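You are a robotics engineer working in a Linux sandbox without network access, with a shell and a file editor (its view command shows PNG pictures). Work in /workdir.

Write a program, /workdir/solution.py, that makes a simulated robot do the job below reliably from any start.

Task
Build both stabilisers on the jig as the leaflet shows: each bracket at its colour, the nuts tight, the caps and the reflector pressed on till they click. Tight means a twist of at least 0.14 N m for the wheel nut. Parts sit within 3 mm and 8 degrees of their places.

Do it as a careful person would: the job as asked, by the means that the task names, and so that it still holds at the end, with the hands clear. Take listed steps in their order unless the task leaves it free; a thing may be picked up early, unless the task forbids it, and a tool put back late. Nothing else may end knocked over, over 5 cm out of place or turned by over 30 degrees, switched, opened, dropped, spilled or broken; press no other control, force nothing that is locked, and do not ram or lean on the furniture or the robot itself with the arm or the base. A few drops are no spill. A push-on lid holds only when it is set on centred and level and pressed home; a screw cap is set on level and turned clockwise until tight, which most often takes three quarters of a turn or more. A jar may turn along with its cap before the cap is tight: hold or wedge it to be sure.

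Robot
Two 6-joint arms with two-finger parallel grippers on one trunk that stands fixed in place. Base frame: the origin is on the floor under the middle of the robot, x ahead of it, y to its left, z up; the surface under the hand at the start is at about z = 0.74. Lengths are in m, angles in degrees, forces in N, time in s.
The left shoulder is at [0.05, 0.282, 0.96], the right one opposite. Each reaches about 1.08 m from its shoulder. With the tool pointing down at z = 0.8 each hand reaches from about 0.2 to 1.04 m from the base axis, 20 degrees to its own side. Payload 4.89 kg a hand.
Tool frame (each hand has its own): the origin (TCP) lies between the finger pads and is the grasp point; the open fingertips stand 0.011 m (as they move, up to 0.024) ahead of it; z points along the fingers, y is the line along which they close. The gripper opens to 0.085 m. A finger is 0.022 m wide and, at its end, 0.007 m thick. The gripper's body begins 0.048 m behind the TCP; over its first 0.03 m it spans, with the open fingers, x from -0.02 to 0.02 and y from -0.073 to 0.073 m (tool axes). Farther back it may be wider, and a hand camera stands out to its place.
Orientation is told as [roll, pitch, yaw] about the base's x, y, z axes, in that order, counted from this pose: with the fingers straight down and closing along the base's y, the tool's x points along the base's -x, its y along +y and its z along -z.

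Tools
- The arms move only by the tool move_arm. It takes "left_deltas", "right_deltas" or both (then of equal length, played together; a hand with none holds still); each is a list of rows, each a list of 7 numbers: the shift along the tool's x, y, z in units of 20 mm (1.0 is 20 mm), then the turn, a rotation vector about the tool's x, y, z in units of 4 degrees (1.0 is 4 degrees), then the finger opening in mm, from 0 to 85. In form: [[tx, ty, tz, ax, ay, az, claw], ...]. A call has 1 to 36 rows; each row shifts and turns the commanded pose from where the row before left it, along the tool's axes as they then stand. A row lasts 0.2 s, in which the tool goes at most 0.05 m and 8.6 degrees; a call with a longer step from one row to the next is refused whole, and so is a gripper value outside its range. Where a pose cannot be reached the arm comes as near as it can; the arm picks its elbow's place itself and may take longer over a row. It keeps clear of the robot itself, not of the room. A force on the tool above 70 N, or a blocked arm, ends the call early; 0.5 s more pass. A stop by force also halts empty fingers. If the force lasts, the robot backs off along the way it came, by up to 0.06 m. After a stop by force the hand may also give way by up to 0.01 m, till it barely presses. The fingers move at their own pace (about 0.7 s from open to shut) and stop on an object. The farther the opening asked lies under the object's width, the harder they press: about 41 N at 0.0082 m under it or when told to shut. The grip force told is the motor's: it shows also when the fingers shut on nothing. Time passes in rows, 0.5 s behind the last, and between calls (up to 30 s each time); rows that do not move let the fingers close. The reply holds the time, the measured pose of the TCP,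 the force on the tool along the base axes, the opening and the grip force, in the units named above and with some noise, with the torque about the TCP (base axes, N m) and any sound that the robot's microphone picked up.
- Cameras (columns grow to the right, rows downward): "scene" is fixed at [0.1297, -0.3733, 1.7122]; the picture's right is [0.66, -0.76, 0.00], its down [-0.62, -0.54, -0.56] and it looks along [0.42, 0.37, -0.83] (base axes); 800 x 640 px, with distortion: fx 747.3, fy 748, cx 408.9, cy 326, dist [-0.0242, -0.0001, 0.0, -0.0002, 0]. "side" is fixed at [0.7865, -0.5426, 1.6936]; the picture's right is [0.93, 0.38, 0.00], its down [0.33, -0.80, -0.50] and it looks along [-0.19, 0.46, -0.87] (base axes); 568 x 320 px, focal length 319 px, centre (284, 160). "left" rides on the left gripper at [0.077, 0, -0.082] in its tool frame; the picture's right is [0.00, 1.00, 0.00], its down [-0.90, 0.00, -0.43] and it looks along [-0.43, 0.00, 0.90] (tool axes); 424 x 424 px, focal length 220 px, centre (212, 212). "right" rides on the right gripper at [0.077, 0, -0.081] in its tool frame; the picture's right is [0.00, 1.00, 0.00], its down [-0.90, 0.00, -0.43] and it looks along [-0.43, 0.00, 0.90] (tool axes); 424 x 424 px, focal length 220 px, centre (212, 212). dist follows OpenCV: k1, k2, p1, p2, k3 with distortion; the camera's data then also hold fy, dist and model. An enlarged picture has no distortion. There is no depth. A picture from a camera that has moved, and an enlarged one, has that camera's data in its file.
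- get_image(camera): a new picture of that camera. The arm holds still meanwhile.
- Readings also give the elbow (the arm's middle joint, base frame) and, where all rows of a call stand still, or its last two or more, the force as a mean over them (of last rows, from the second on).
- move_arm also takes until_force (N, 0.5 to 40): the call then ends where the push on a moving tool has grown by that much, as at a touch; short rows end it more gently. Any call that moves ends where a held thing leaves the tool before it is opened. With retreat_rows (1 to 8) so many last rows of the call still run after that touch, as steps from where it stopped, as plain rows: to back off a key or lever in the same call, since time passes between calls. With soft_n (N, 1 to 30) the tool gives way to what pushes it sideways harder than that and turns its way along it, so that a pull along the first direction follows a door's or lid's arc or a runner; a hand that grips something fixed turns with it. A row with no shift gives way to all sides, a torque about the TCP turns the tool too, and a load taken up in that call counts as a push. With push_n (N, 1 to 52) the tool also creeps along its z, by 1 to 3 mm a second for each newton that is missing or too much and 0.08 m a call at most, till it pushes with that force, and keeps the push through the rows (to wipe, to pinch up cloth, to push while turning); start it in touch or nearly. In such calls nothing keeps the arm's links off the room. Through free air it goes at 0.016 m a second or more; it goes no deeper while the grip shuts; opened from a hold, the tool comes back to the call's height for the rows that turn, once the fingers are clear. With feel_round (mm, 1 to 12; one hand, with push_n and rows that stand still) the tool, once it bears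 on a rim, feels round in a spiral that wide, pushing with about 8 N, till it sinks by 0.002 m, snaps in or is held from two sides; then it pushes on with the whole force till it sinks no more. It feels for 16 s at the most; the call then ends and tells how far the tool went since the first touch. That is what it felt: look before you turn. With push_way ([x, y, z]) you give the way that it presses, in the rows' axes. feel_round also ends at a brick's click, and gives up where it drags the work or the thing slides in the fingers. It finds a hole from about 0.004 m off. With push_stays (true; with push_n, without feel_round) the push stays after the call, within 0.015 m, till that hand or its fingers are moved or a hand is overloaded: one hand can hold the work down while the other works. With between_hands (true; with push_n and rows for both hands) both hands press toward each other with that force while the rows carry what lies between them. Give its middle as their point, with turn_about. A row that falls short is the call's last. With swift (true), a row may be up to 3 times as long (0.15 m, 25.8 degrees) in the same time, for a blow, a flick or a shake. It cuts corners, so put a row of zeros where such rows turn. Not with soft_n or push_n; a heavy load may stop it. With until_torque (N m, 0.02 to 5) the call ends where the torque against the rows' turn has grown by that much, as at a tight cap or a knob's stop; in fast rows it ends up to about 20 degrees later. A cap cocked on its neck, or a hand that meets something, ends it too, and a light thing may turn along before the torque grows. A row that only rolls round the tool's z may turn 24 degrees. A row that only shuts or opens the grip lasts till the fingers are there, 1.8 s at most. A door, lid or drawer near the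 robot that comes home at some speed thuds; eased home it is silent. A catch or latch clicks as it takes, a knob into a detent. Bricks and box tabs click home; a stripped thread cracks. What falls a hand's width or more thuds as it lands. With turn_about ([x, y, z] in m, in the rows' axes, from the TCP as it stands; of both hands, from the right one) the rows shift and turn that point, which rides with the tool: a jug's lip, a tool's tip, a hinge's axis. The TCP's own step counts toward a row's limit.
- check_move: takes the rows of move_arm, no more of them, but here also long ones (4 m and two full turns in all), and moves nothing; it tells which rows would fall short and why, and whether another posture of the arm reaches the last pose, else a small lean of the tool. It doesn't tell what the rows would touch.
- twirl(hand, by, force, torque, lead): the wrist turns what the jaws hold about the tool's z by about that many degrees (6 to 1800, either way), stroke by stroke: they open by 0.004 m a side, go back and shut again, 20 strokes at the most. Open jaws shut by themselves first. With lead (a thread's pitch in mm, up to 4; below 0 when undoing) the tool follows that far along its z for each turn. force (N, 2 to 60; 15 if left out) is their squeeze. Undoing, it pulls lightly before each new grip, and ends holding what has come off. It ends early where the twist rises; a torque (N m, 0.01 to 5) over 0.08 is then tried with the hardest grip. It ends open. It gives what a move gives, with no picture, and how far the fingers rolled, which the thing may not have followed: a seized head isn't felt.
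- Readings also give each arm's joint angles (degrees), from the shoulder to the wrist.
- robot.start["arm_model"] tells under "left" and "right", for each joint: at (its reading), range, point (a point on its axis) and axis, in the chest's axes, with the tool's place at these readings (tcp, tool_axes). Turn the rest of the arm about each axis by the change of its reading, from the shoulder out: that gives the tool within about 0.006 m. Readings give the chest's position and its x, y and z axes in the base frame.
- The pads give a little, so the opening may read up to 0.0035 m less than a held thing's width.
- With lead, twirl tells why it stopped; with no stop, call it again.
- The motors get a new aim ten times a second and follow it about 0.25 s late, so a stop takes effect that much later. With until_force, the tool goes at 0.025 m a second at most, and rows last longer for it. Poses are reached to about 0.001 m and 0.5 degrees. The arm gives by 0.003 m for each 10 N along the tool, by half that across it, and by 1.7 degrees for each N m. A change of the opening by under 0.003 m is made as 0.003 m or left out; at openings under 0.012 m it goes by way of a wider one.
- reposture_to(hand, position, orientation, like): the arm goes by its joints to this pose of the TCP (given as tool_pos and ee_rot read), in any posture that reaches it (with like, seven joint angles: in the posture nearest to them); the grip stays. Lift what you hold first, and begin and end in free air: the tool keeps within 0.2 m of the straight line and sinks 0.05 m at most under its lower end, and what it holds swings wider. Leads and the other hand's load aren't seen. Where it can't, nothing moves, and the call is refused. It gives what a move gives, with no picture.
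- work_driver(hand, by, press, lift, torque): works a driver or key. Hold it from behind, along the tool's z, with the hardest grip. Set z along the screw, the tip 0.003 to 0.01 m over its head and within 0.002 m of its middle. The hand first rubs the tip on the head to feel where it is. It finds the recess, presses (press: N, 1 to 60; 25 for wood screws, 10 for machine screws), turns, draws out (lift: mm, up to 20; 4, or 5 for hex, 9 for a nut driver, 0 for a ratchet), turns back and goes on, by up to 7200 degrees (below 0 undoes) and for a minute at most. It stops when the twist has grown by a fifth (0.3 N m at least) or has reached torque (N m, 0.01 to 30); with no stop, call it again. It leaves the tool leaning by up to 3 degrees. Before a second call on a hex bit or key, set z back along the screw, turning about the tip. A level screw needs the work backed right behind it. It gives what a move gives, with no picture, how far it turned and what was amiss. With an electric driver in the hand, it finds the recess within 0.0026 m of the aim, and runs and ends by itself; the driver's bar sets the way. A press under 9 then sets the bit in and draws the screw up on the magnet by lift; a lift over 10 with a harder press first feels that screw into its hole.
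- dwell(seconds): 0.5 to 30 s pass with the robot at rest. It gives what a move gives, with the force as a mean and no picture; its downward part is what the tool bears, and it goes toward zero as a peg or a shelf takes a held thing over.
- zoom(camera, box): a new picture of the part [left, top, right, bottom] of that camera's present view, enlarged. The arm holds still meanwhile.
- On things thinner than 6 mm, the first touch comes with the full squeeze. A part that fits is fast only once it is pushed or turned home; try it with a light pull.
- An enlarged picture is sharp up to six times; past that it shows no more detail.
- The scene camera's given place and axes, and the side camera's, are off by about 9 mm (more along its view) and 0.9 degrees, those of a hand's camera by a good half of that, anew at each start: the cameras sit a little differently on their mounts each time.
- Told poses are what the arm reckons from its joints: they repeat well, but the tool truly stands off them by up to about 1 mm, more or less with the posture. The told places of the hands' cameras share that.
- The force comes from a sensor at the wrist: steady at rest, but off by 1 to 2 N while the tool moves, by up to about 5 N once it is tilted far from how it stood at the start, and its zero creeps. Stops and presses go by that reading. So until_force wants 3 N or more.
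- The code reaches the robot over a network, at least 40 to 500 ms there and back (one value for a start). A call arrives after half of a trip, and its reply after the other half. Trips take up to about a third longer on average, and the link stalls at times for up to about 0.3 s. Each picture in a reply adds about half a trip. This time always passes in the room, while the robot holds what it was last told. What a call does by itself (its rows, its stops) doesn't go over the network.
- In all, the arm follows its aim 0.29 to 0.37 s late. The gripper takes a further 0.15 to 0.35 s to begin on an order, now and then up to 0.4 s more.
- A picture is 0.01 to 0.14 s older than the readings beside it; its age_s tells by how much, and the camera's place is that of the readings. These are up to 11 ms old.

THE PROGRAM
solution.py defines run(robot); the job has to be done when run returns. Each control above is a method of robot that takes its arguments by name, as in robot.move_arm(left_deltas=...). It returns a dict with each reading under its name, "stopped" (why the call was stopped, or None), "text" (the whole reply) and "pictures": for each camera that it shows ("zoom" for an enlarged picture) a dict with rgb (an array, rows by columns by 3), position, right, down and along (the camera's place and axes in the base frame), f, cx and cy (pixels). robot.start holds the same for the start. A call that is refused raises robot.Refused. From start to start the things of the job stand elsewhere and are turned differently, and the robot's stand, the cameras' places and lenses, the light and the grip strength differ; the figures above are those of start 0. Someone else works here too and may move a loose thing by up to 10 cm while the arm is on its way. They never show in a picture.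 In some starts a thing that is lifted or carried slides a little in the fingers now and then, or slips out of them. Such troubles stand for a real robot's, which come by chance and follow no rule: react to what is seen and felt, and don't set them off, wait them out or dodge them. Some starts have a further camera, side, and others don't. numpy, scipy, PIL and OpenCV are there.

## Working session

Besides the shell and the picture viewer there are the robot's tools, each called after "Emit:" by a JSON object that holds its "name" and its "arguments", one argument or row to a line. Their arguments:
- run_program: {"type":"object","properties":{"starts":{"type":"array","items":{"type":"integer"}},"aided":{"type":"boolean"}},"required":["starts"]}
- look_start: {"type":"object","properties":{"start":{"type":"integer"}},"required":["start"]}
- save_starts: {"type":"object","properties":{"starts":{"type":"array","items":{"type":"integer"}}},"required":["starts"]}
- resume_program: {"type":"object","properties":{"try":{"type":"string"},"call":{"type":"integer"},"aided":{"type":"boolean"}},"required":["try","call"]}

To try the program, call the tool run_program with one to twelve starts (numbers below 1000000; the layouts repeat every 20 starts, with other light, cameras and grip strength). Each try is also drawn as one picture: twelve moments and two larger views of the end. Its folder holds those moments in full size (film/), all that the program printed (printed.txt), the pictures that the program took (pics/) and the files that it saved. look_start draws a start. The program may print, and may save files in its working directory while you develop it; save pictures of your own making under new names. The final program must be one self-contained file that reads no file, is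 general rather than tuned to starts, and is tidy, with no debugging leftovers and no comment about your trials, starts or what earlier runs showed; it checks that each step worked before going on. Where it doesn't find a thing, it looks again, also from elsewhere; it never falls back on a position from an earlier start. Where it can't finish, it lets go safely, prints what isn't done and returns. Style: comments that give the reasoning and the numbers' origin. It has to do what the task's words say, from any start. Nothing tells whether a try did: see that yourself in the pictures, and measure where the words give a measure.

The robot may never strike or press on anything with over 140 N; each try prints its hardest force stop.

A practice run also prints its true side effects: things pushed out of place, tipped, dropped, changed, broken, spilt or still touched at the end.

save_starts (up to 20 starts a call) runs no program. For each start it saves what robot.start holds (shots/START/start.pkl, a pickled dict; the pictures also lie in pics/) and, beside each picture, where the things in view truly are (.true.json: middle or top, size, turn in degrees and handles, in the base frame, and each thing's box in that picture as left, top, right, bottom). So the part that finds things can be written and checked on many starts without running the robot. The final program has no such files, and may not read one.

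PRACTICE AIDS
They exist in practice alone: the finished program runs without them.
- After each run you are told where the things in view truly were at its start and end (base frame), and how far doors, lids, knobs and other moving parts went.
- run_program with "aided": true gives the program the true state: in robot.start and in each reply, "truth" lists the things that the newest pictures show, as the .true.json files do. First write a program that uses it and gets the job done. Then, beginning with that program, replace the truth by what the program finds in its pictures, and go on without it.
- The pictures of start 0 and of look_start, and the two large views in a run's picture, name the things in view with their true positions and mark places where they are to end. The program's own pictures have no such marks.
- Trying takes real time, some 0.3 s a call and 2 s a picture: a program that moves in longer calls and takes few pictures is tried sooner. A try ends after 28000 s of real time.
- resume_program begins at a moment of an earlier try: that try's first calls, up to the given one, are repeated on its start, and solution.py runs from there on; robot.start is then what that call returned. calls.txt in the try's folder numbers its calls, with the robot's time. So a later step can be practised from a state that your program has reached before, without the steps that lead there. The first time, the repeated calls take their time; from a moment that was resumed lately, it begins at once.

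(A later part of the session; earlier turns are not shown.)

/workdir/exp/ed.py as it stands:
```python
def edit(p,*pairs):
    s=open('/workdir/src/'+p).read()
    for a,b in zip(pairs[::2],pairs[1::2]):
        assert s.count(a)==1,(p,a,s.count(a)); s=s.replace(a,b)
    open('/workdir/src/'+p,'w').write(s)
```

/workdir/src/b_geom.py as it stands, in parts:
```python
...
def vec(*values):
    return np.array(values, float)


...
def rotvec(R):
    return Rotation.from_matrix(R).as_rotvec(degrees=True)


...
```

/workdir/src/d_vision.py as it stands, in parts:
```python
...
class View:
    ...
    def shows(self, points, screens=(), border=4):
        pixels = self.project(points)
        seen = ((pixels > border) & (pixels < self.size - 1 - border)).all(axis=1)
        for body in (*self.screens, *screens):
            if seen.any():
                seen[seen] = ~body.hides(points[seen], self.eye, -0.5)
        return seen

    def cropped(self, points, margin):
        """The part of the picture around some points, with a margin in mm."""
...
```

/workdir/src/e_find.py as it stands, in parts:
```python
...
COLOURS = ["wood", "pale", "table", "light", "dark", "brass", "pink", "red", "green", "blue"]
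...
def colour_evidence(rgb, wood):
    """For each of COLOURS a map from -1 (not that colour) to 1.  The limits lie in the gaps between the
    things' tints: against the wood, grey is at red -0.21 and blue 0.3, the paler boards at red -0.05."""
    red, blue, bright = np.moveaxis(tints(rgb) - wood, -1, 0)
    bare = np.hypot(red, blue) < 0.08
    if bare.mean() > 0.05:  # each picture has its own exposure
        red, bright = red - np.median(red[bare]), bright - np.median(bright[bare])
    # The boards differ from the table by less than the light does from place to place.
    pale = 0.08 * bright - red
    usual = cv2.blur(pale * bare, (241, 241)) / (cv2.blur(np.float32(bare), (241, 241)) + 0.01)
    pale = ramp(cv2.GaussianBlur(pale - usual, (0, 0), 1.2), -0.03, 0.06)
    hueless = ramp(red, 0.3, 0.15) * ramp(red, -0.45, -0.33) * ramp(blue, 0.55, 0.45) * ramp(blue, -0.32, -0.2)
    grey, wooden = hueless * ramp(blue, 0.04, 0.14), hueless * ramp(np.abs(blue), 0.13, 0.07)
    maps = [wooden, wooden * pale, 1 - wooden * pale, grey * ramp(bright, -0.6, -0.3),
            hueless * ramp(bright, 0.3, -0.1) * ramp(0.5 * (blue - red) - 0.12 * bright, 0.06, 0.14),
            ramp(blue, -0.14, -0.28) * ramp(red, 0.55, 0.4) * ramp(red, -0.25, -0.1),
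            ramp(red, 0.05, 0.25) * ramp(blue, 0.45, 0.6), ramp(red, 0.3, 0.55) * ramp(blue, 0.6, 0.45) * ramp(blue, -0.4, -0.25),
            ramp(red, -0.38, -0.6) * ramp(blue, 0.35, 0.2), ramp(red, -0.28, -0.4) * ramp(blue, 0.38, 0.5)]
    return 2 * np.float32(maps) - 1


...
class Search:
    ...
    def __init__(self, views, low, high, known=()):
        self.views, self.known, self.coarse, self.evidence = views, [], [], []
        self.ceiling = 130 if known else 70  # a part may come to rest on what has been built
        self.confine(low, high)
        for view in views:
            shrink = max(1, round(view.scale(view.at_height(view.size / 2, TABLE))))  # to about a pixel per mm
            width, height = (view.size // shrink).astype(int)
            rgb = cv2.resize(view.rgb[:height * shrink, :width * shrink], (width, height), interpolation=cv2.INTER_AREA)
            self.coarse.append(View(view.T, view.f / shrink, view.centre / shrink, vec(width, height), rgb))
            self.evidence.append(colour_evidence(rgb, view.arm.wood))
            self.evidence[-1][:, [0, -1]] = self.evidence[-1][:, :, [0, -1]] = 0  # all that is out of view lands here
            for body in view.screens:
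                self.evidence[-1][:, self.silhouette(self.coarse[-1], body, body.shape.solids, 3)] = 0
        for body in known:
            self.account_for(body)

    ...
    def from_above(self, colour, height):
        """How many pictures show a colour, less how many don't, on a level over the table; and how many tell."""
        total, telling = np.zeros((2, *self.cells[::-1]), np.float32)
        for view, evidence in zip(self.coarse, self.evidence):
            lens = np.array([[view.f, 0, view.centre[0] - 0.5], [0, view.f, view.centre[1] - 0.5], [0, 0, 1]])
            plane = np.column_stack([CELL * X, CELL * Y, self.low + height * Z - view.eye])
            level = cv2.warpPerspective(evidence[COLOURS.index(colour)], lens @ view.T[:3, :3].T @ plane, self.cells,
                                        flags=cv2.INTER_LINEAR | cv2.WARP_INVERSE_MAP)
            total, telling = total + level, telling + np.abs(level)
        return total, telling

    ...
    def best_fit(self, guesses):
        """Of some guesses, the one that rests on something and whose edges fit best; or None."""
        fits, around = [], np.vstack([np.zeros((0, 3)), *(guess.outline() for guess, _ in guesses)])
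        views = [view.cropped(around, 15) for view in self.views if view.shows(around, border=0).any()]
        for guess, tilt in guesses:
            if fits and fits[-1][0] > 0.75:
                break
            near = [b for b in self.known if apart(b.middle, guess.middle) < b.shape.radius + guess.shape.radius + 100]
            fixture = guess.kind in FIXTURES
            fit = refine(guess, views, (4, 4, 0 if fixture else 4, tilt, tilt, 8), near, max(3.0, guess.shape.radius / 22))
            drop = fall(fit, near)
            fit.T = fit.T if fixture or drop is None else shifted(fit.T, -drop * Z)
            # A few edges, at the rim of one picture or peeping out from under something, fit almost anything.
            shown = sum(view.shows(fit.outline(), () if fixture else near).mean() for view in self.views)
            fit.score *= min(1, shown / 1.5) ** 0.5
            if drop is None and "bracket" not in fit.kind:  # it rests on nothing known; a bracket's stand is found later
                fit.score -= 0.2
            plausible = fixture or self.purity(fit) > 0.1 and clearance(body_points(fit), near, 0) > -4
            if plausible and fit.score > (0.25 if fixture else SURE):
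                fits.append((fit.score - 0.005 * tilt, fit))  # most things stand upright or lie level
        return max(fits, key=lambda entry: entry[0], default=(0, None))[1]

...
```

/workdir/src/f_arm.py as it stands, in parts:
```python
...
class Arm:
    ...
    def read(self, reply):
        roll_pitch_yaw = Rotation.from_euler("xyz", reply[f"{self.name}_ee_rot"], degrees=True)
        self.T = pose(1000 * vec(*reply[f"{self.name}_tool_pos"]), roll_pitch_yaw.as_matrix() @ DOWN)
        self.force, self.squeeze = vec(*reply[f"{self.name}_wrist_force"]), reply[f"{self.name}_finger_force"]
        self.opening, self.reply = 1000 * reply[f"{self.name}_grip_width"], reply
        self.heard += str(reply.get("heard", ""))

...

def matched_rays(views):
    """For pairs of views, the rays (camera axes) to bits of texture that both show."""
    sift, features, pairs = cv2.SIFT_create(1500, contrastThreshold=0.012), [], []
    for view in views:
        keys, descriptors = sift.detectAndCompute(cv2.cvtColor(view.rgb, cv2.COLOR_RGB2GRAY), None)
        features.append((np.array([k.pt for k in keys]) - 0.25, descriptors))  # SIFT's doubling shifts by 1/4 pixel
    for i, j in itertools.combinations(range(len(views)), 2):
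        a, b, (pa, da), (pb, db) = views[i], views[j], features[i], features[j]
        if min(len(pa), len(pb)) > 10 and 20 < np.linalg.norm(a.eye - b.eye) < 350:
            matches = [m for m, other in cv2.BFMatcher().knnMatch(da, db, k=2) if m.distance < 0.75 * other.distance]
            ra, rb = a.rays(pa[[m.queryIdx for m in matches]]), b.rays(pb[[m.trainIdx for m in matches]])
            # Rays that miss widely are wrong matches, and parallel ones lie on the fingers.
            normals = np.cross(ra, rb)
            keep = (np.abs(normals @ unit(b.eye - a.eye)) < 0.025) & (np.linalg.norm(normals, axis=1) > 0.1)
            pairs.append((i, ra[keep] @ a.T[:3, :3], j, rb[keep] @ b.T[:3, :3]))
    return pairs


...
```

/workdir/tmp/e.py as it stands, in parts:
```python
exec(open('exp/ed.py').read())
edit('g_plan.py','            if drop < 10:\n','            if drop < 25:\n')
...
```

Emit:
{"name": "run_program", "arguments": {
  "starts": [45,20,26,29,30,31,32,33,34,35,37,44]
}}

```text
start 45: the program ran to its end; ended at 1906 s after 847 calls; force stops 0; side effects: none; picture: runs/041_start45/film.png
truly, at the start (base frame, m): wheel bolt middle [0.674, 0.132, 0.785], turned -81.0 degrees; green-banded bracket middle [0.829, 0.32, 0.77], turned -165.0 degrees; thick spacer middle [0.859, 0.195, 0.746], turned -94.0 degrees; wheel washer middle [0.659, 0.231, 0.759], turned -81.0 degrees; brass bush middle [0.891, 0.084, 0.763], turned 38.0 degrees; stabiliser wheel middle [1.035, 0.407, 0.755], turned 131.0 degrees; wheel washer middle [0.622, 0.124, 0.759], turned -81.0 degrees; wheel bolt middle [0.779, -0.168, 0.785], turned -92.0 degrees; red-banded bracket middle [0.856, -0.232, 0.77], turned -3.0 degrees; thick spacer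 middle [0.851, -0.41, 0.746], turned 123.0 degrees; wheel washer middle [0.775, -0.268, 0.759], turned -92.0 degrees; brass bush middle [0.771, -0.407, 0.755], turned 81.0 degrees; stabiliser wheel middle [1.027, -0.298, 0.755], turned 63.0 degrees; wheel washer middle [0.727, -0.167, 0.759], turned -92.0 degrees; wheel nut middle [0.615, 0.174, 0.763], turned -81.0 degrees; hub cap middle [0.606, 0.308, 0.761], turned -160.0 degrees
truly, at the end (base frame, m): wheel bolt middle [0.894, 0.115, 0.824], turned -94.0 degrees; green-banded bracket middle [0.823, 0.114, 0.778], turned -90.0 degrees; thick spacer middle [0.894, 0.115, 0.806], turned -90.0 degrees; wheel washer middle [0.894, -0.035, 0.846], turned -110.0 degrees; brass bush middle [0.895, 0.115, 0.829], turned 118.0 degrees; stabiliser wheel middle [0.895, 0.114, 0.829], turned 119.0 degrees; wheel washer middle [0.895, 0.115, 0.813], turned -82.0 degrees; wheel bolt middle [0.894, -0.035, 0.824], turned -95.0 degrees; red-banded bracket middle [0.823, -0.034, 0.778], turned -90.0 degrees; thick spacer middle [0.894, -0.035, 0.806], turned 148.0 degrees; wheel washer middle [0.894, -0.035, 0.813], turned -62.0 degrees; brass bush middle [0.894, -0.035, 0.829], turned 101.0 degrees; stabiliser wheel middle [0.894, -0.034, 0.829], turned 68.0 degrees; wheel washer middle [0.895, 0.115, 0.846], turned -77.0 degrees; wheel nut middle [0.894, -0.035, 0.852], turned -81.0 degrees; hub cap middle [0.895, 0.114, 0.85], turned 145.0 degrees
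Setback: the washer is no longer where it was.
Setback: the nut can't be got at.
TO DO 0

start 20: the program ran to its end; ended at 1405 s after 796 calls; force stops 0; side effects: none; picture: runs/041_start20/film.png
truly, at the start (base frame, m): wheel bolt middle [0.492, 0.188, 0.785], turned -99.0 degrees; green-banded bracket middle [0.628, 0.269, 0.77], turned 173.0 degrees; thick spacer middle [0.416, 0.317, 0.75], turned -104.0 degrees; wheel washer middle [0.507, 0.287, 0.759], turned -99.0 degrees; brass bush middle [0.474, 0.043, 0.755], turned -42.0 degrees; stabiliser wheel middle [0.75, 0.411, 0.755], turned 80.0 degrees; wheel washer middle [0.441, 0.196, 0.759], turned -99.0 degrees; wheel bolt middle [0.574, -0.15, 0.785], turned -93.0 degrees; red-banded bracket middle [0.651, -0.193, 0.77], turned -1.0 degrees; thick spacer middle [0.701, -0.132, 0.746], turned 102.0 degrees; wheel washer middle [0.568, -0.25, 0.759], turned -93.0 degrees; brass bush middle [0.603, 0.046, 0.763], turned 121.0 degrees; stabiliser wheel middle [0.818, -0.267, 0.755], turned 33.0 degrees; wheel washer middle [0.522, -0.147, 0.759], turned -93.0 degrees; wheel nut middle [0.448, 0.245, 0.763], turned -99.0 degrees; hub cap middle [0.366, 0.397, 0.754], turned -148.0 degrees
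truly, at the end (base frame, m): wheel bolt middle [0.696, 0.115, 0.824], turned -94.0 degrees; green-banded bracket middle [0.625, 0.114, 0.778], turned -89.0 degrees; thick spacer middle [0.695, -0.034, 0.806], turned -164.0 degrees; wheel washer middle [0.696, 0.115, 0.813], turned -119.0 degrees; brass bush middle [0.694, -0.034, 0.829], turned -153.0 degrees; stabiliser wheel middle [0.696, 0.115, 0.829], turned 55.0 degrees; wheel washer middle [0.695, 0.115, 0.846], turned -106.0 degrees; wheel bolt middle [0.694, -0.035, 0.824], turned -94.0 degrees; red-banded bracket middle [0.624, -0.036, 0.778], turned -89.0 degrees; thick spacer middle [0.696, 0.115, 0.806], turned 117.0 degrees; brass bush middle [0.695, 0.115, 0.829], turned 117.0 degrees; stabiliser wheel middle [0.694, -0.034, 0.829], turned 41.0 degrees; wheel nut middle [0.696, 0.115, 0.852], turned -122.0 degrees; hub cap middle [0.696, 0.115, 0.85], turned -165.0 degrees; hub cap middle [0.694, -0.034, 0.85], turned 112.0 degrees; round reflector middle [0.585, -0.037, 0.762], turned 91.0 degrees
Setback: the bush slipped out of the fingers.
Setback: the wheel slipped out of the fingers.
TO DO 0

start 26: the program ran to its end; ended at 1314 s after 683 calls; force stops 0; side effects: none; picture: runs/041_start26/film.png
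truly, at the start (base frame, m): wheel bolt middle [0.612, 0.005, 0.785], turned -122.0 degrees; green-banded bracket middle [0.781, 0.146, 0.77], turned 166.0 degrees; thick spacer middle [0.788, -0.13, 0.754], turned 64.0 degrees; wheel washer middle [0.665, 0.09, 0.759], turned -122.0 degrees; brass bush middle [0.627, -0.081, 0.755], turned 79.0 degrees; stabiliser wheel middle [0.915, 0.275, 0.755], turned 85.0 degrees; wheel washer middle [0.568, 0.033, 0.759], turned -122.0 degrees; wheel bolt middle [0.716, -0.3, 0.785], turned -90.0 degrees; red-banded bracket middle [0.796, -0.354, 0.77], turned 6.0 degrees; thick spacer middle [0.682, -0.117, 0.754], turned -142.0 degrees; wheel washer middle [0.716, -0.4, 0.759], turned -90.0 degrees; brass bush middle [0.618, -0.414, 0.755], turned -89.0 degrees; stabiliser wheel middle [0.933, -0.453, 0.755], turned -40.0 degrees; wheel washer middle [0.664, -0.3, 0.759], turned -90.0 degrees; wheel nut middle [0.595, 0.075, 0.763], turned -122.0 degrees; hub cap middle [0.6, 0.159, 0.76], turned 65.0 degrees
truly, at the end (base frame, m): wheel bolt middle [0.845, -0.035, 0.824], turned -154.0 degrees; green-banded bracket middle [0.774, -0.036, 0.778], turned -89.0 degrees; thick spacer middle [0.845, -0.035, 0.806], turned 108.0 degrees; wheel washer middle [0.845, -0.035, 0.813], turned -133.0 degrees; brass bush middle [0.845, -0.035, 0.829], turned 82.0 degrees; stabiliser wheel middle [0.845, -0.035, 0.829], turned 59.0 degrees; wheel washer middle [0.845, -0.035, 0.846], turned -136.0 degrees; wheel bolt middle [0.845, -0.185, 0.824], turned -95.0 degrees; red-banded bracket middle [0.774, -0.186, 0.778], turned -90.0 degrees; thick spacer middle [0.845, -0.185, 0.806], turned -139.0 degrees; wheel washer middle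 [0.845, -0.185, 0.813], turned -75.0 degrees; brass bush middle [0.845, -0.185, 0.829], turned -55.0 degrees; stabiliser wheel middle [0.845, -0.186, 0.829], turned -29.0 degrees; wheel washer middle [0.845, -0.185, 0.846], turned -92.0 degrees; wheel nut middle [0.845, -0.035, 0.852], turned -154.0 degrees; hub cap middle [0.845, -0.035, 0.85], turned 45.0 degrees
Setback: the wheel is no longer where it was.
TO DO 0

start 29: the program ran to its end; ended at 1386 s after 712 calls; force stops 0; side effects: none; picture: runs/041_start29/film.png
truly, at the start (base frame, m): wheel bolt middle [0.459, 0.175, 0.785], turned -108.0 degrees; green-banded bracket middle [0.695, 0.288, 0.77], turned -172.0 degrees; thick spacer middle [0.463, 0.038, 0.746], turned -6.0 degrees; wheel washer middle [0.49, 0.27, 0.759], turned -108.0 degrees; brass bush middle [0.584, 0.197, 0.755], turned 96.0 degrees; stabiliser wheel middle [0.84, 0.341, 0.755], turned -117.0 degrees; wheel washer middle [0.409, 0.191, 0.759], turned -108.0 degrees; wheel bolt middle [0.624, -0.175, 0.785], turned -91.0 degrees; red-banded bracket middle [0.734, -0.227, 0.77], turned 17.0 degrees; thick spacer middle [0.686, -0.002, 0.754], turned 85.0 degrees; wheel washer middle [0.623, -0.275, 0.759], turned -91.0 degrees; brass bush middle [0.426, -0.231, 0.755], turned -54.0 degrees; stabiliser wheel middle [0.88, -0.342, 0.755], turned 67.0 degrees; wheel washer middle [0.572, -0.174, 0.759], turned -91.0 degrees; wheel nut middle [0.425, 0.239, 0.763], turned -108.0 degrees; hub cap middle [0.439, 0.316, 0.764], turned 65.0 degrees
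truly, at the end (base frame, m): wheel bolt middle [0.744, 0.115, 0.824], turned -95.0 degrees; green-banded bracket middle [0.674, 0.114, 0.778], turned -90.0 degrees; thick spacer middle [0.744, 0.115, 0.806], turned 16.0 degrees; wheel washer middle [0.744, 0.115, 0.813], turned -121.0 degrees; brass bush middle [0.744, 0.115, 0.829], turned 102.0 degrees; stabiliser wheel middle [0.744, 0.115, 0.829], turned -134.0 degrees; wheel washer middle [0.744, 0.115, 0.846], turned -105.0 degrees; wheel bolt middle [0.745, -0.035, 0.824], turned -94.0 degrees; red-banded bracket middle [0.673, -0.036, 0.778], turned -89.0 degrees; thick spacer middle [0.745, -0.035, 0.806], turned 47.0 degrees; brass bush middle [0.744, -0.035, 0.829], turned -27.0 degrees; stabiliser wheel middle [0.744, -0.035, 0.829], turned 85.0 degrees; wheel washer middle [0.745, -0.035, 0.846], turned -92.0 degrees; wheel nut middle [0.744, 0.115, 0.852], turned -126.0 degrees; hub cap middle [0.744, 0.115, 0.85], turned 45.0 degrees; hub cap middle [0.744, -0.035, 0.85], turned -105.0 degrees
TO DO 0

start 30: the program did not end by itself; ended at 58 s after 104 calls; force stops 0; side effects: none; picture: runs/041_start30/film.png
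truly, at the start (base frame, m): wheel bolt middle [0.471, 0.053, 0.785], turned -81.0 degrees; green-banded bracket middle [0.653, 0.182, 0.77], turned 156.0 degrees; thick spacer middle [0.677, -0.033, 0.754], turned -1.0 degrees; wheel washer middle [0.455, 0.152, 0.759], turned -81.0 degrees; brass bush middle [0.464, 0.084, 0.765], turned -51.0 degrees; stabiliser wheel middle [0.821, 0.277, 0.755], turned 167.0 degrees; wheel washer middle [0.42, 0.044, 0.759], turned -81.0 degrees; wheel bolt middle [0.566, -0.25, 0.785], turned -90.0 degrees; red-banded bracket middle [0.634, -0.311, 0.77], turned 2.0 degrees; thick spacer middle [0.459, -0.088, 0.746], turned 86.0 degrees; wheel washer middle [0.566, -0.35, 0.759], turned -90.0 degrees; brass bush middle [0.354, -0.32, 0.755], turned 43.0 degrees; stabiliser wheel middle [0.793, -0.356, 0.755], turned -45.0 degrees; wheel washer middle [0.514, -0.25, 0.759], turned -90.0 degrees; wheel nut middle [0.412, 0.094, 0.763], turned -81.0 degrees; hub cap middle [0.493, 0.306, 0.754], turned 102.0 degrees
truly, at the end (base frame, m): wheel bolt middle [0.471, 0.053, 0.785], turned -81.0 degrees; green-banded bracket middle [0.653, 0.182, 0.77], turned 156.0 degrees; thick spacer middle [0.677, -0.033, 0.754], turned -1.0 degrees; wheel washer middle [0.455, 0.152, 0.759], turned -81.0 degrees; brass bush middle [0.464, 0.084, 0.765], turned -51.0 degrees; stabiliser wheel middle [0.821, 0.277, 0.755], turned 167.0 degrees; wheel washer middle [0.42, 0.044, 0.759], turned -81.0 degrees; wheel bolt middle [0.566, -0.25, 0.785], turned -90.0 degrees; red-banded bracket middle [0.634, -0.311, 0.77], turned 2.0 degrees; thick spacer middle [0.459, -0.088, 0.746], turned 86.0 degrees; wheel washer middle [0.566, -0.35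, 0.759], turned -90.0 degrees; brass bush middle [0.354, -0.32, 0.755], turned 43.0 degrees; stabiliser wheel middle [0.793, -0.356, 0.755], turned -45.0 degrees; wheel washer middle [0.514, -0.25, 0.759], turned -90.0 degrees; wheel nut middle [0.412, 0.094, 0.763], turned -81.0 degrees; hub cap middle [0.493, 0.306, 0.754], turned 102.0 degrees

start 31: the program ran to its end; ended at 1324 s after 692 calls; force stops 0; side effects: none; picture: runs/041_start31/film.png
truly, at the start (base frame, m): wheel bolt middle [0.592, 0.126, 0.785], turned -90.0 degrees; green-banded bracket middle [0.634, 0.004, 0.757], turned -89.0 degrees; thick spacer middle [0.69, 0.09, 0.746], turned 165.0 degrees; wheel washer middle [0.591, 0.226, 0.759], turned -90.0 degrees; brass bush middle [0.672, 0.131, 0.755], turned 147.0 degrees; stabiliser wheel middle [0.884, 0.329, 0.755], turned -29.0 degrees; wheel washer middle [0.54, 0.126, 0.759], turned -90.0 degrees; wheel bolt middle [0.666, -0.25, 0.785], turned -90.0 degrees; red-banded bracket middle [0.718, -0.182, 0.761], turned -102.0 degrees; thick spacer middle [0.741, -0.476, 0.746], turned -112.0 degrees; wheel washer middle [0.666, -0.35, 0.759], turned -90.0 degrees; brass bush middle [0.836, -0.199, 0.755], turned 45.0 degrees; stabiliser wheel middle [0.87, -0.399, 0.755], turned 101.0 degrees; wheel washer middle [0.614, -0.25, 0.759], turned -90.0 degrees; wheel nut middle [0.539, 0.176, 0.763], turned -90.0 degrees; hub cap middle [0.539, 0.226, 0.764], turned -90.0 degrees
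truly, at the end (base frame, m): wheel bolt middle [0.795, 0.015, 0.824], turned -94.0 degrees; green-banded bracket middle [0.725, 0.014, 0.778], turned -89.0 degrees; thick spacer middle [0.796, 0.015, 0.806], turned 166.0 degrees; wheel washer middle [0.796, 0.015, 0.813], turned -105.0 degrees; brass bush middle [0.796, 0.014, 0.829], turned 153.0 degrees; stabiliser wheel middle [0.796, 0.014, 0.829], turned -42.0 degrees; wheel washer middle [0.795, 0.015, 0.846], turned -99.0 degrees; wheel bolt middle [0.795, -0.135, 0.824], turned -93.0 degrees; red-banded bracket middle [0.724, -0.136, 0.778], turned -89.0 degrees; thick spacer middle [0.795, -0.135, 0.806], turned -82.0 degrees; wheel washer middle [0.794, -0.135, 0.813], turned -78.0 degrees; brass bush middle [0.794, -0.135, 0.829], turned 71.0 degrees; stabiliser wheel middle [0.794, -0.135, 0.829], turned 122.0 degrees; wheel washer middle [0.794, -0.134, 0.846], turned -79.0 degrees; wheel nut middle [0.795, 0.015, 0.852], turned -126.0 degrees; hub cap middle [0.796, 0.014, 0.85], turned -94.0 degrees
TO DO 0

start 32: the program ran to its end; ended at 1424 s after 713 calls; force stops 0; side effects: none; picture: runs/041_start32/film.png
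truly, at the start (base frame, m): wheel bolt middle [0.643, 0.232, 0.785], turned -56.0 degrees; green-banded bracket middle [0.774, 0.359, 0.77], turned 161.0 degrees; thick spacer middle [0.635, 0.118, 0.746], turned -33.0 degrees; wheel washer middle [0.587, 0.315, 0.759], turned -56.0 degrees; brass bush middle [0.639, 0.275, 0.765], turned 45.0 degrees; stabiliser wheel middle [0.953, 0.43, 0.755], turned -78.0 degrees; wheel washer middle [0.6, 0.203, 0.759], turned -56.0 degrees; wheel bolt middle [0.609, 0.002, 0.785], turned -88.0 degrees; red-banded bracket middle [0.713, -0.163, 0.77], turned 3.0 degrees; thick spacer middle [0.565, -0.288, 0.746], turned -137.0 degrees; wheel washer middle [0.612, -0.098, 0.759], turned -88.0 degrees; brass bush middle [0.66, -0.054, 0.748], turned -179.0 degrees; stabiliser wheel middle [0.871, -0.266, 0.755], turned -156.0 degrees; wheel washer middle [0.557, 0.0, 0.759], turned -88.0 degrees; wheel nut middle [0.572, 0.244, 0.763], turned -56.0 degrees; hub cap middle [0.521, 0.289, 0.764], turned 40.0 degrees
truly, at the end (base frame, m): wheel bolt middle [0.844, 0.165, 0.824], turned -34.0 degrees; green-banded bracket middle [0.774, 0.164, 0.778], turned -88.0 degrees; thick spacer middle [0.844, 0.166, 0.806], turned -25.0 degrees; wheel washer middle [0.844, 0.166, 0.813], turned -72.0 degrees; brass bush middle [0.844, 0.166, 0.829], turned 47.0 degrees; stabiliser wheel middle [0.844, 0.166, 0.829], turned -100.0 degrees; wheel washer middle [0.844, 0.166, 0.846], turned -62.0 degrees; wheel bolt middle [0.846, 0.015, 0.824], turned -95.0 degrees; red-banded bracket middle [0.775, 0.015, 0.778], turned -90.0 degrees; thick spacer middle [0.846, 0.015, 0.806], turned -101.0 degrees; wheel washer middle [0.846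, 0.015, 0.813], turned -87.0 degrees; brass bush middle [0.846, 0.015, 0.829], turned 21.0 degrees; stabiliser wheel middle [0.845, 0.015, 0.829], turned -147.0 degrees; wheel washer middle [0.846, 0.015, 0.846], turned -122.0 degrees; wheel nut middle [0.844, 0.165, 0.852], turned -63.0 degrees; hub cap middle [0.844, 0.166, 0.85], turned 29.0 degrees
Setback: the wheel slipped out of the fingers.
TO DO 0

start 33: the program ran to its end; ended at 1449 s after 738 calls; force stops 0; side effects: none; picture: runs/041_start33/film.png
truly, at the start (base frame, m): wheel bolt middle [0.444, 0.035, 0.785], turned -92.0 degrees; green-banded bracket middle [0.619, 0.198, 0.77], turned -162.0 degrees; thick spacer middle [0.571, -0.119, 0.754], turned -135.0 degrees; wheel washer middle [0.446, 0.135, 0.759], turned -92.0 degrees; brass bush middle [0.598, 0.358, 0.755], turned 60.0 degrees; stabiliser wheel middle [0.783, 0.249, 0.755], turned -61.0 degrees; wheel washer middle [0.392, 0.037, 0.759], turned -92.0 degrees; wheel bolt middle [0.566, -0.25, 0.785], turned -90.0 degrees; red-banded bracket middle [0.629, -0.195, 0.754], turned -91.0 degrees; thick spacer middle [0.643, -0.093, 0.754], turned 30.0 degrees; wheel washer middle [0.566, -0.35, 0.759], turned -90.0 degrees; brass bush middle [0.74, -0.21, 0.755], turned 144.0 degrees; stabiliser wheel middle [0.803, -0.406, 0.755], turned 161.0 degrees; wheel washer middle [0.514, -0.25, 0.759], turned -90.0 degrees; wheel nut middle [0.393, 0.087, 0.763], turned -92.0 degrees; hub cap middle [0.368, 0.227, 0.759], turned -19.0 degrees
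truly, at the end (base frame, m): wheel bolt middle [0.695, 0.015, 0.824], turned -95.0 degrees; green-banded bracket middle [0.625, 0.015, 0.778], turned -90.0 degrees; thick spacer middle [0.695, 0.015, 0.806], turned -107.0 degrees; wheel washer middle [0.695, 0.015, 0.813], turned -91.0 degrees; brass bush middle [0.695, 0.015, 0.829], turned 34.0 degrees; stabiliser wheel middle [0.695, 0.016, 0.829], turned -70.0 degrees; wheel washer middle [0.695, 0.015, 0.846], turned -82.0 degrees; wheel bolt middle [0.695, -0.135, 0.824], turned -95.0 degrees; red-banded bracket middle [0.625, -0.136, 0.778], turned -89.0 degrees; thick spacer middle [0.696, -0.134, 0.806], turned 117.0 degrees; wheel washer middle [0.696, -0.135, 0.813], turned -75.0 degrees; brass bush middle [0.696, -0.134, 0.829], turned 143.0 degrees; stabiliser wheel middle [0.696, -0.134, 0.829], turned 179.0 degrees; wheel washer middle [0.696, -0.135, 0.846], turned -76.0 degrees; wheel nut middle [0.695, 0.015, 0.852], turned -127.0 degrees; hub cap middle [0.695, 0.016, 0.85], turned -97.0 degrees
Setback: the wheel slipped out of the fingers.
TO DO 0

start 34: the program did not end by itself; ended at 71 s after 104 calls; force stops 0; side effects: none; picture: runs/041_start34/film.png
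truly, at the start (base frame, m): wheel bolt middle [0.56, -0.024, 0.785], turned -103.0 degrees; green-banded bracket middle [0.69, -0.046, 0.761], turned -28.0 degrees; thick spacer middle [0.809, -0.121, 0.754], turned -60.0 degrees; wheel washer middle [0.582, 0.073, 0.759], turned -103.0 degrees; brass bush middle [0.532, 0.144, 0.765], turned -15.0 degrees; stabiliser wheel middle [0.875, 0.223, 0.755], turned 69.0 degrees; wheel washer middle [0.509, -0.013, 0.759], turned -103.0 degrees; wheel bolt middle [0.67, -0.305, 0.785], turned -90.0 degrees; red-banded bracket middle [0.752, -0.362, 0.77], turned 7.0 degrees; thick spacer middle [0.522, -0.192, 0.746], turned 0.0 degrees; wheel washer middle [0.67, -0.405, 0.759], turned -90.0 degrees; brass bush middle [0.594, -0.145, 0.755], turned 170.0 degrees; stabiliser wheel middle [0.873, -0.481, 0.755], turned -78.0 degrees; wheel washer middle [0.618, -0.305, 0.759], turned -90.0 degrees; wheel nut middle [0.521, 0.036, 0.763], turned -103.0 degrees; hub cap middle [0.493, 0.091, 0.76], turned 3.0 degrees
truly, at the end (base frame, m): wheel bolt middle [0.56, -0.024, 0.785], turned -103.0 degrees; green-banded bracket middle [0.69, -0.046, 0.761], turned -28.0 degrees; thick spacer middle [0.809, -0.121, 0.754], turned -60.0 degrees; wheel washer middle [0.582, 0.073, 0.759], turned -103.0 degrees; brass bush middle [0.532, 0.144, 0.765], turned -15.0 degrees; stabiliser wheel middle [0.875, 0.223, 0.755], turned 69.0 degrees; wheel washer middle [0.509, -0.013, 0.759], turned -103.0 degrees; wheel bolt middle [0.67, -0.305, 0.785], turned -90.0 degrees; red-banded bracket middle [0.752, -0.362, 0.77], turned 7.0 degrees; thick spacer middle [0.522, -0.192, 0.746], turned 0.0 degrees; wheel washer middle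 [0.67, -0.405, 0.759], turned -90.0 degrees; brass bush middle [0.594, -0.145, 0.755], turned 170.0 degrees; stabiliser wheel middle [0.873, -0.481, 0.755], turned -78.0 degrees; wheel washer middle [0.618, -0.305, 0.759], turned -90.0 degrees; wheel nut middle [0.521, 0.036, 0.763], turned -103.0 degrees; hub cap middle [0.493, 0.091, 0.76], turned 3.0 degrees

start 35: the program ran to its end; ended at 1482 s after 782 calls; force stops 0; side effects: none; picture: runs/041_start35/film.png
truly, at the start (base frame, m): wheel bolt middle [0.716, 0.08, 0.785], turned -90.0 degrees; green-banded bracket middle [0.749, 0.026, 0.754], turned -88.0 degrees; thick spacer middle [0.849, 0.127, 0.746], turned -8.0 degrees; wheel washer middle [0.716, 0.18, 0.759], turned -90.0 degrees; brass bush middle [0.648, -0.021, 0.755], turned 62.0 degrees; stabiliser wheel middle [0.998, 0.238, 0.755], turned -175.0 degrees; wheel washer middle [0.664, 0.08, 0.759], turned -90.0 degrees; wheel bolt middle [0.642, -0.236, 0.785], turned -81.0 degrees; red-banded bracket middle [0.801, -0.336, 0.77], turned -10.0 degrees; thick spacer middle [0.727, -0.46, 0.746], turned 15.0 degrees; wheel washer middle [0.658, -0.334, 0.759], turned -81.0 degrees; brass bush middle [0.545, -0.289, 0.747], turned -80.0 degrees; stabiliser wheel middle [0.939, -0.484, 0.755], turned 65.0 degrees; wheel washer middle [0.591, -0.244, 0.759], turned -81.0 degrees; wheel nut middle [0.664, 0.13, 0.763], turned -90.0 degrees; hub cap middle [0.466, 0.05, 0.754], turned 132.0 degrees
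truly, at the end (base frame, m): wheel bolt middle [0.845, -0.035, 0.824], turned -94.0 degrees; green-banded bracket middle [0.774, -0.036, 0.778], turned -89.0 degrees; thick spacer middle [0.844, -0.035, 0.806], turned -10.0 degrees; wheel washer middle [0.844, -0.034, 0.813], turned -87.0 degrees; brass bush middle [0.844, -0.034, 0.829], turned 63.0 degrees; stabiliser wheel middle [0.845, -0.034, 0.829], turned 156.0 degrees; wheel washer middle [0.845, -0.034, 0.846], turned -107.0 degrees; wheel bolt middle [0.845, -0.185, 0.824], turned -95.0 degrees; red-banded bracket middle [0.775, -0.186, 0.778], turned -88.0 degrees; thick spacer middle [0.845, -0.185, 0.806], turned 23.0 degrees; wheel washer middle [0.845, -0.185, 0.813], turned -75.0 degrees; brass bush middle [0.845, -0.185, 0.829], turned -14.0 degrees; stabiliser wheel middle [0.846, -0.185, 0.829], turned 77.0 degrees; wheel washer middle [0.845, -0.184, 0.846], turned -91.0 degrees; wheel nut middle [0.845, -0.035, 0.852], turned -154.0 degrees; hub cap middle [0.845, -0.034, 0.85], turned 115.0 degrees
Setback: the bush has slid in the fingers.
Setback: the wheel isn't on its seat.
Setback: the nut slipped out of the fingers.
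TO DO 0

start 37: the program ran to its end; ended at 1486 s after 686 calls; force stops 0; side effects: none; picture: runs/041_start37/film.png
truly, at the start (base frame, m): wheel bolt middle [0.62, 0.179, 0.785], turned -86.0 degrees; green-banded bracket middle [0.687, 0.215, 0.77], turned 178.0 degrees; thick spacer middle [0.489, 0.162, 0.746], turned 175.0 degrees; wheel washer middle [0.613, 0.279, 0.759], turned -86.0 degrees; brass bush middle [0.414, 0.048, 0.755], turned -105.0 degrees; stabiliser wheel middle [0.814, 0.262, 0.755], turned -76.0 degrees; wheel washer middle [0.568, 0.176, 0.759], turned -86.0 degrees; wheel bolt middle [0.523, -0.072, 0.785], turned -94.0 degrees; red-banded bracket middle [0.69, -0.289, 0.77], turned 25.0 degrees; thick spacer middle [0.693, 0.009, 0.754], turned 42.0 degrees; wheel washer middle [0.516, -0.172, 0.759], turned -94.0 degrees; brass bush middle [0.723, -0.036, 0.763], turned -138.0 degrees; stabiliser wheel middle [0.889, -0.357, 0.755], turned -128.0 degrees; wheel washer middle [0.471, -0.069, 0.759], turned -94.0 degrees; wheel nut middle [0.565, 0.226, 0.763], turned -86.0 degrees; hub cap middle [0.535, 0.28, 0.764], turned -7.0 degrees
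truly, at the end (base frame, m): wheel bolt middle [0.746, 0.065, 0.824], turned -94.0 degrees; green-banded bracket middle [0.675, 0.064, 0.778], turned -89.0 degrees; thick spacer middle [0.746, 0.065, 0.806], turned 178.0 degrees; wheel washer middle [0.745, 0.065, 0.813], turned -103.0 degrees; brass bush middle [0.746, 0.065, 0.829], turned -103.0 degrees; stabiliser wheel middle [0.746, 0.065, 0.829], turned -85.0 degrees; wheel washer middle [0.746, 0.065, 0.846], turned -91.0 degrees; wheel bolt middle [0.744, -0.085, 0.824], turned -94.0 degrees; red-banded bracket middle [0.673, -0.086, 0.778], turned -89.0 degrees; thick spacer middle [0.745, -0.085, 0.806], turned 16.0 degrees; wheel washer middle [0.744, -0.085, 0.813], turned -89.0 degrees; brass bush middle [0.744, -0.084, 0.829], turned 156.0 degrees; stabiliser wheel middle [0.744, -0.085, 0.829], turned -113.0 degrees; wheel washer middle [0.744, -0.084, 0.846], turned -105.0 degrees; wheel nut middle [0.746, 0.065, 0.852], turned -125.0 degrees; hub cap middle [0.746, 0.065, 0.85], turned -22.0 degrees
TO DO 0

start 44: the program ran to its end; ended at 1327 s after 689 calls; force stops 0; side effects: none; picture: runs/041_start44/film.png
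truly, at the start (base frame, m): wheel bolt middle [0.542, 0.248, 0.785], turned -82.0 degrees; green-banded bracket middle [0.679, 0.284, 0.77], turned -175.0 degrees; thick spacer middle [0.784, 0.244, 0.746], turned -12.0 degrees; wheel washer middle [0.529, 0.347, 0.759], turned -82.0 degrees; brass bush middle [0.509, 0.116, 0.755], turned 49.0 degrees; stabiliser wheel middle [0.839, 0.385, 0.755], turned 14.0 degrees; wheel washer middle [0.491, 0.241, 0.759], turned -82.0 degrees; wheel bolt middle [0.611, -0.126, 0.785], turned -97.0 degrees; red-banded bracket middle [0.689, -0.174, 0.77], turned 3.0 degrees; thick spacer middle [0.521, -0.054, 0.746], turned 139.0 degrees; wheel washer middle [0.599, -0.225, 0.759], turned -97.0 degrees; brass bush middle [0.736, -0.314, 0.755], turned -35.0 degrees; stabiliser wheel middle [0.85, -0.3, 0.755], turned -48.0 degrees; wheel washer middle [0.56, -0.119, 0.759], turned -97.0 degrees; wheel nut middle [0.484, 0.291, 0.763], turned -82.0 degrees; hub cap middle [0.581, 0.455, 0.754], turned -99.0 degrees
truly, at the end (base frame, m): wheel bolt middle [0.745, 0.115, 0.824], turned -94.0 degrees; green-banded bracket middle [0.673, 0.114, 0.778], turned -89.0 degrees; thick spacer middle [0.745, 0.115, 0.806], turned -29.0 degrees; wheel washer middle [0.744, 0.115, 0.813], turned -105.0 degrees; brass bush middle [0.744, 0.115, 0.829], turned 53.0 degrees; stabiliser wheel middle [0.744, 0.115, 0.829], turned -14.0 degrees; wheel washer middle [0.744, 0.115, 0.846], turned -90.0 degrees; wheel bolt middle [0.745, -0.035, 0.824], turned -94.0 degrees; red-banded bracket middle [0.675, -0.036, 0.778], turned -89.0 degrees; thick spacer middle [0.745, -0.035, 0.806], turned 124.0 degrees; wheel washer middle [0.745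, -0.035, 0.813], turned -86.0 degrees; brass bush middle [0.745, -0.035, 0.829], turned -13.0 degrees; stabiliser wheel middle [0.746, -0.035, 0.829], turned -32.0 degrees; wheel washer middle [0.745, -0.035, 0.846], turned -109.0 degrees; wheel nut middle [0.745, 0.115, 0.852], turned -125.0 degrees; hub cap middle [0.744, 0.115, 0.85], turned -139.0 degrees
TO DO 0
```

```bash
cd /workdir; for n in 30 34; do ls -la --time-style=full-iso runs/041_start$n | cut -c24-120; cat runs/041_start$n/printed.txt; tail -3 runs/041_start$n/log.txt; done; grep -h "cp 104" runs/041_start*/log.txt; ls -l --time-style=full-iso runs/041_start*/cp_104.pkl runs/041_start*/cp_0.pkl | cut -c35-140; free -m; cat /sys/fs/cgroup/memory.max /sys/fs/cgroup/memory.events /sys/fs/cgroup/memory.peak 2>/dev/null; dmesg 2>/dev/null | tail -5; df -h /workdir /tmp | cat
```

```text
ent    4096 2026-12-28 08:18:16.147884428 +0000 .
ent    4096 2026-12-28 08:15:29.951877418 +0000 ..
ent    1613 1970-01-01 00:00:00.000000000 +0000 calls.txt
ent    2635 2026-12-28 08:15:27.169105712 +0000 cp_0.pkl
ent    4096 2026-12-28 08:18:15.651884407 +0000 film
ent 1390663 1970-01-01 00:00:00.000000000 +0000 film.png
ent      50 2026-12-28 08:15:27.169105712 +0000 log.txt
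ent    4096 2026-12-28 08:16:47.220463359 +0000 pics
ent       0 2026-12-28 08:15:26.650972522 +0000 printed.txt
ent  122938 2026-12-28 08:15:26.289999483 +0000 solution.py
ent 3165044 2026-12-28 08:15:27.164204929 +0000 start.pkl
   0    0.0  == move: bolt 1  [cp 0] cpu 0 real 0

ent    4096 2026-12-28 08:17:15.011881850 +0000 .
ent    4096 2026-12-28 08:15:29.951877418 +0000 ..
ent    1613 1970-01-01 00:00:00.000000000 +0000 calls.txt
ent    2635 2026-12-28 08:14:41.683484998 +0000 cp_0.pkl
ent    4096 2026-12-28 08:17:14.415881825 +0000 film
ent 1404537 1970-01-01 00:00:00.000000000 +0000 film.png
ent      50 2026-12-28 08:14:41.683484998 +0000 log.txt
ent    4096 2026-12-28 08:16:12.800196040 +0000 pics
ent       0 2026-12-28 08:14:41.257104113 +0000 printed.txt
ent  122938 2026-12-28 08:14:40.925477256 +0000 solution.py
ent 3165058 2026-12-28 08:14:41.682222008 +0000 start.pkl
   0    0.0  == move: bolt 1  [cp 0] cpu 0 real 0
 104   40.7  == move: bolt 1  [cp 104] cpu 44 real 252
 104   52.4  == move: bolt 1  [cp 104] cpu 36 real 228
 104   52.1  == move: bolt 1  [cp 104] cpu 36 real 222
 104   44.1  == move: bolt 1  [cp 104] cpu 50 real 252
 104   49.9  == move: bolt 1  [cp 104] cpu 34 real 226
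 104   54.0  == move: bolt 1  [cp 104] cpu 39 real 231
 104   51.5  == move: bolt 1  [cp 104] cpu 38 real 233
 104   66.9  == move: bolt 1  [cp 104] cpu 38 real 252
 104   41.4  == move: bolt 1  [cp 104] cpu 29 real 126
 104   87.8  == move: bolt 1  [cp 104] cpu 69 real 302
-12-28 08:15:28.682983955 +0000 runs/041_start20/cp_0.pkl
-12-28 08:19:40.481207505 +0000 runs/041_start20/cp_104.pkl
-12-28 08:15:03.945642982 +0000 runs/041_start26/cp_0.pkl
-12-28 08:18:51.971769358 +0000 runs/041_start26/cp_104.pkl
-12-28 08:14:42.597050862 +0000 runs/041_start29/cp_0.pkl
-12-28 08:18:24.081829160 +0000 runs/041_start29/cp_104.pkl
-12-28 08:15:27.169105712 +0000 runs/041_start30/cp_0.pkl
-12-28 08:15:30.860098212 +0000 runs/041_start31/cp_0.pkl
-12-28 08:19:42.792796738 +0000 runs/041_start31/cp_104.pkl
-12-28 08:15:06.090236636 +0000 runs/041_start32/cp_0.pkl
-12-28 08:18:51.553211079 +0000 runs/041_start32/cp_104.pkl
-12-28 08:14:41.285080343 +0000 runs/041_start33/cp_0.pkl
-12-28 08:18:32.353027916 +0000 runs/041_start33/cp_104.pkl
-12-28 08:14:41.683484998 +0000 runs/041_start34/cp_0.pkl
-12-28 08:15:29.033006965 +0000 runs/041_start35/cp_0.pkl
-12-28 08:19:22.303110223 +0000 runs/041_start35/cp_104.pkl
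-12-28 08:15:06.605041524 +0000 runs/041_start37/cp_0.pkl
-12-28 08:19:18.111887042 +0000 runs/041_start37/cp_104.pkl
-12-28 08:14:41.033100833 +0000 runs/041_start44/cp_0.pkl
-12-28 08:16:46.931880665 +0000 runs/041_start44/cp_104.pkl
-12-28 08:15:07.214432600 +0000 runs/041_start45/cp_0.pkl
-12-28 08:20:08.978885908 +0000 runs/041_start45/cp_104.pkl
               total        used        free      shared  buff/cache   available
Mem:            3984         372        3515          13         340        3612
Swap:              0           0           0
Filesystem      Size  Used Avail Use% Mounted on
/dev/vda        252G  6.4G   75G   8% /
/dev/vda        252G  6.4G   75G   8% /
```

```bash
cd /workdir; cat > /tmp/c0.py <<'EOF'
exec(open('/workdir/exp/resurvey.py').read().split("if __name__")[0])
def rss(t): pass
for run in sys.argv[1:]:
    job,V=survey_of(run); print(run,[np.r_[a.correction[:3,3],rotvec(a.correction[:3,:3])].round(2).tolist() for a in job.arms.values()],flush=True); del job,V
EOF
OMP_NUM_THREADS=1 timeout 400 python3 /tmp/c0.py 041_start30 041_start34 041_start45 041_start20 041_start37 041_start31
cat > /tmp/e1.py <<'EOF'
exec(open('exp/ed.py').read())
edit('f_arm.py',
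'''def matched_rays(views):
    """For pairs of views, the rays (camera axes) to bits of texture that both show."""
    sift, features, pairs = cv2.SIFT_create(1500, contrastThreshold=0.012), [], []
    for view in views:
        keys, descriptors = sift.detectAndCompute(cv2.cvtColor(view.rgb, cv2.COLOR_RGB2GRAY), None)
        features.append((np.array([k.pt for k in keys]) - 0.25, descriptors))  # SIFT's doubling shifts by 1/4 pixel
''','''def texture(view):
    """Pixels and descriptors of a panorama's SIFT features, found tile by tile, as the whole would take 240 MB."""
    sift, grey, side = cv2.SIFT_create(280, contrastThreshold=0.012), cv2.cvtColor(view.rgb, cv2.COLOR_RGB2GRAY), len(view.rgb) // 2
    pixels, descriptors = [], []
    for top, left in itertools.product(range(0, grey.shape[0], side), range(0, grey.shape[1], side)):
        keys, found = sift.detectAndCompute(grey[top:top + side, left:left + side], None)
        pixels += [vec(*key.pt) + (left, top) - 0.25 for key in keys]  # SIFT's doubling shifts by a quarter pixel
        descriptors += list(found) if keys else []
    return np.array(pixels), np.array(descriptors)


def matched_rays(views):
    """For pairs of views, the rays (camera axes) to bits of texture that both show."""
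    features, pairs = [texture(view) for view in views], []
''')
edit('e_find.py',
'''    return 2 * np.float32(maps) - 1
''','''    return np.float16([2 * share - 1 for share in maps])
''',
'''            level = cv2.warpPerspective(evidence[COLOURS.index(colour)], lens @ view.T[:3, :3].T @ plane, self.cells,
                                        flags=cv2.INTER_LINEAR | cv2.WARP_INVERSE_MAP)
''','''            level = cv2.warpPerspective(np.float32(evidence[COLOURS.index(colour)]), lens @ view.T[:3, :3].T @ plane,
                                        self.cells, flags=cv2.INTER_LINEAR | cv2.WARP_INVERSE_MAP)
''',
'''            self.evidence.append(colour_evidence(rgb, view.arm.wood))
''','''            self.coarse[-1].screens = view.screens
            self.evidence.append(colour_evidence(rgb, view.arm.wood))
''',
'''        views = [view.cropped(around, 15) for view in self.views if view.shows(around, border=0).any()]
''','''        views = self.coarse if any(guess.kind == "leaflet" for guess, _ in guesses) else self.views
        views = [view.cropped(around, 15) for view in views if view.shows(around, border=0).any()]
''')
EOF
python3 /tmp/e1.py; echo; OMP_NUM_THREADS=1 timeout 400 python3 /tmp/c0.py 041_start30 041_start34 041_start45 041_start20 041_start37 041_start31;  OMP_NUM_THREADS=1 timeout 400 python3 exp/resurvey.py 041_start30 | sed -n '1,7p;17,22p'
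```

```text
import peak 96 now 97
041_start30 [[-0.03, 0.45, 5.3, 0.02, -0.06, -0.18], [0.68, 7.96, 5.25, 0.37, 0.25, -0.09]]
041_start34 [[3.81, 2.73, -4.57, -0.23, -0.22, 0.89], [-0.66, -5.88, 4.86, 0.2, -0.09, 0.13]]
041_start45 [[-3.36, 1.83, -4.95, -0.16, -0.1, 0.35], [3.58, -4.98, -0.55, -0.84, -0.24, 0.16]]
041_start20 [[-1.66, 3.36, 4.21, -0.09, -0.22, -0.05], [7.49, 4.6, 1.24, -0.17, -0.3, -0.38]]
041_start37 [[7.42, -0.82, -1.64, 0.12, -0.47, 0.03], [-0.35, 0.83, 0.95, -0.24, 0.25, 0.25]]
041_start31 [[-4.63, 3.59, 4.14, 0.44, -0.25, 0.25], [0.79, 0.6, -5.44, 0.82, -0.64, -0.13]]

import peak 96 now 96
041_start30 [[-0.03, 0.35, 5.33, -0.03, -0.06, -0.17], [0.79, 7.9, 5.26, 0.34, 0.18, -0.1]]
041_start34 [[3.77, 2.64, -4.55, -0.27, -0.18, 0.92], [-0.69, -5.87, 4.86, 0.21, -0.07, 0.15]]
041_start45 [[-3.3, 1.83, -4.95, -0.16, -0.13, 0.38], [3.58, -4.92, -0.57, -0.82, -0.25, 0.16]]
041_start20 [[-1.7, 3.34, 4.22, -0.1, -0.2, -0.06], [7.47, 4.53, 1.26, -0.22, -0.3, -0.38]]
041_start37 [[7.53, -0.85, -1.62, 0.11, -0.51, 0.06], [-0.25, 0.87, 0.94, -0.22, 0.21, 0.27]]
041_start31 [[-4.56, 3.51, 4.16, 0.39, -0.3, 0.22], [0.82, 0.39, -5.38, 0.71, -0.66, -0.16]]
import peak 96 now 96
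pictures peak 180 now 165
calibrated peak 216 now 173
jig 2s peak 337 now 245
wheel 6s peak 337 now 257
leaflet 8s peak 337 now 268
board 14s peak 337 now 292
spacer 21s peak 337 now 282
[]
stock peak 337 now 219
[0.54, 0.56, 0.62, 0.64, 0.67, 0.67, 0.69, 0.69, 0.7, 0.74, 0.75, 0.75, 0.76, 0.79, 0.81, 0.82, 0.82, 0.83, 0.89]
```

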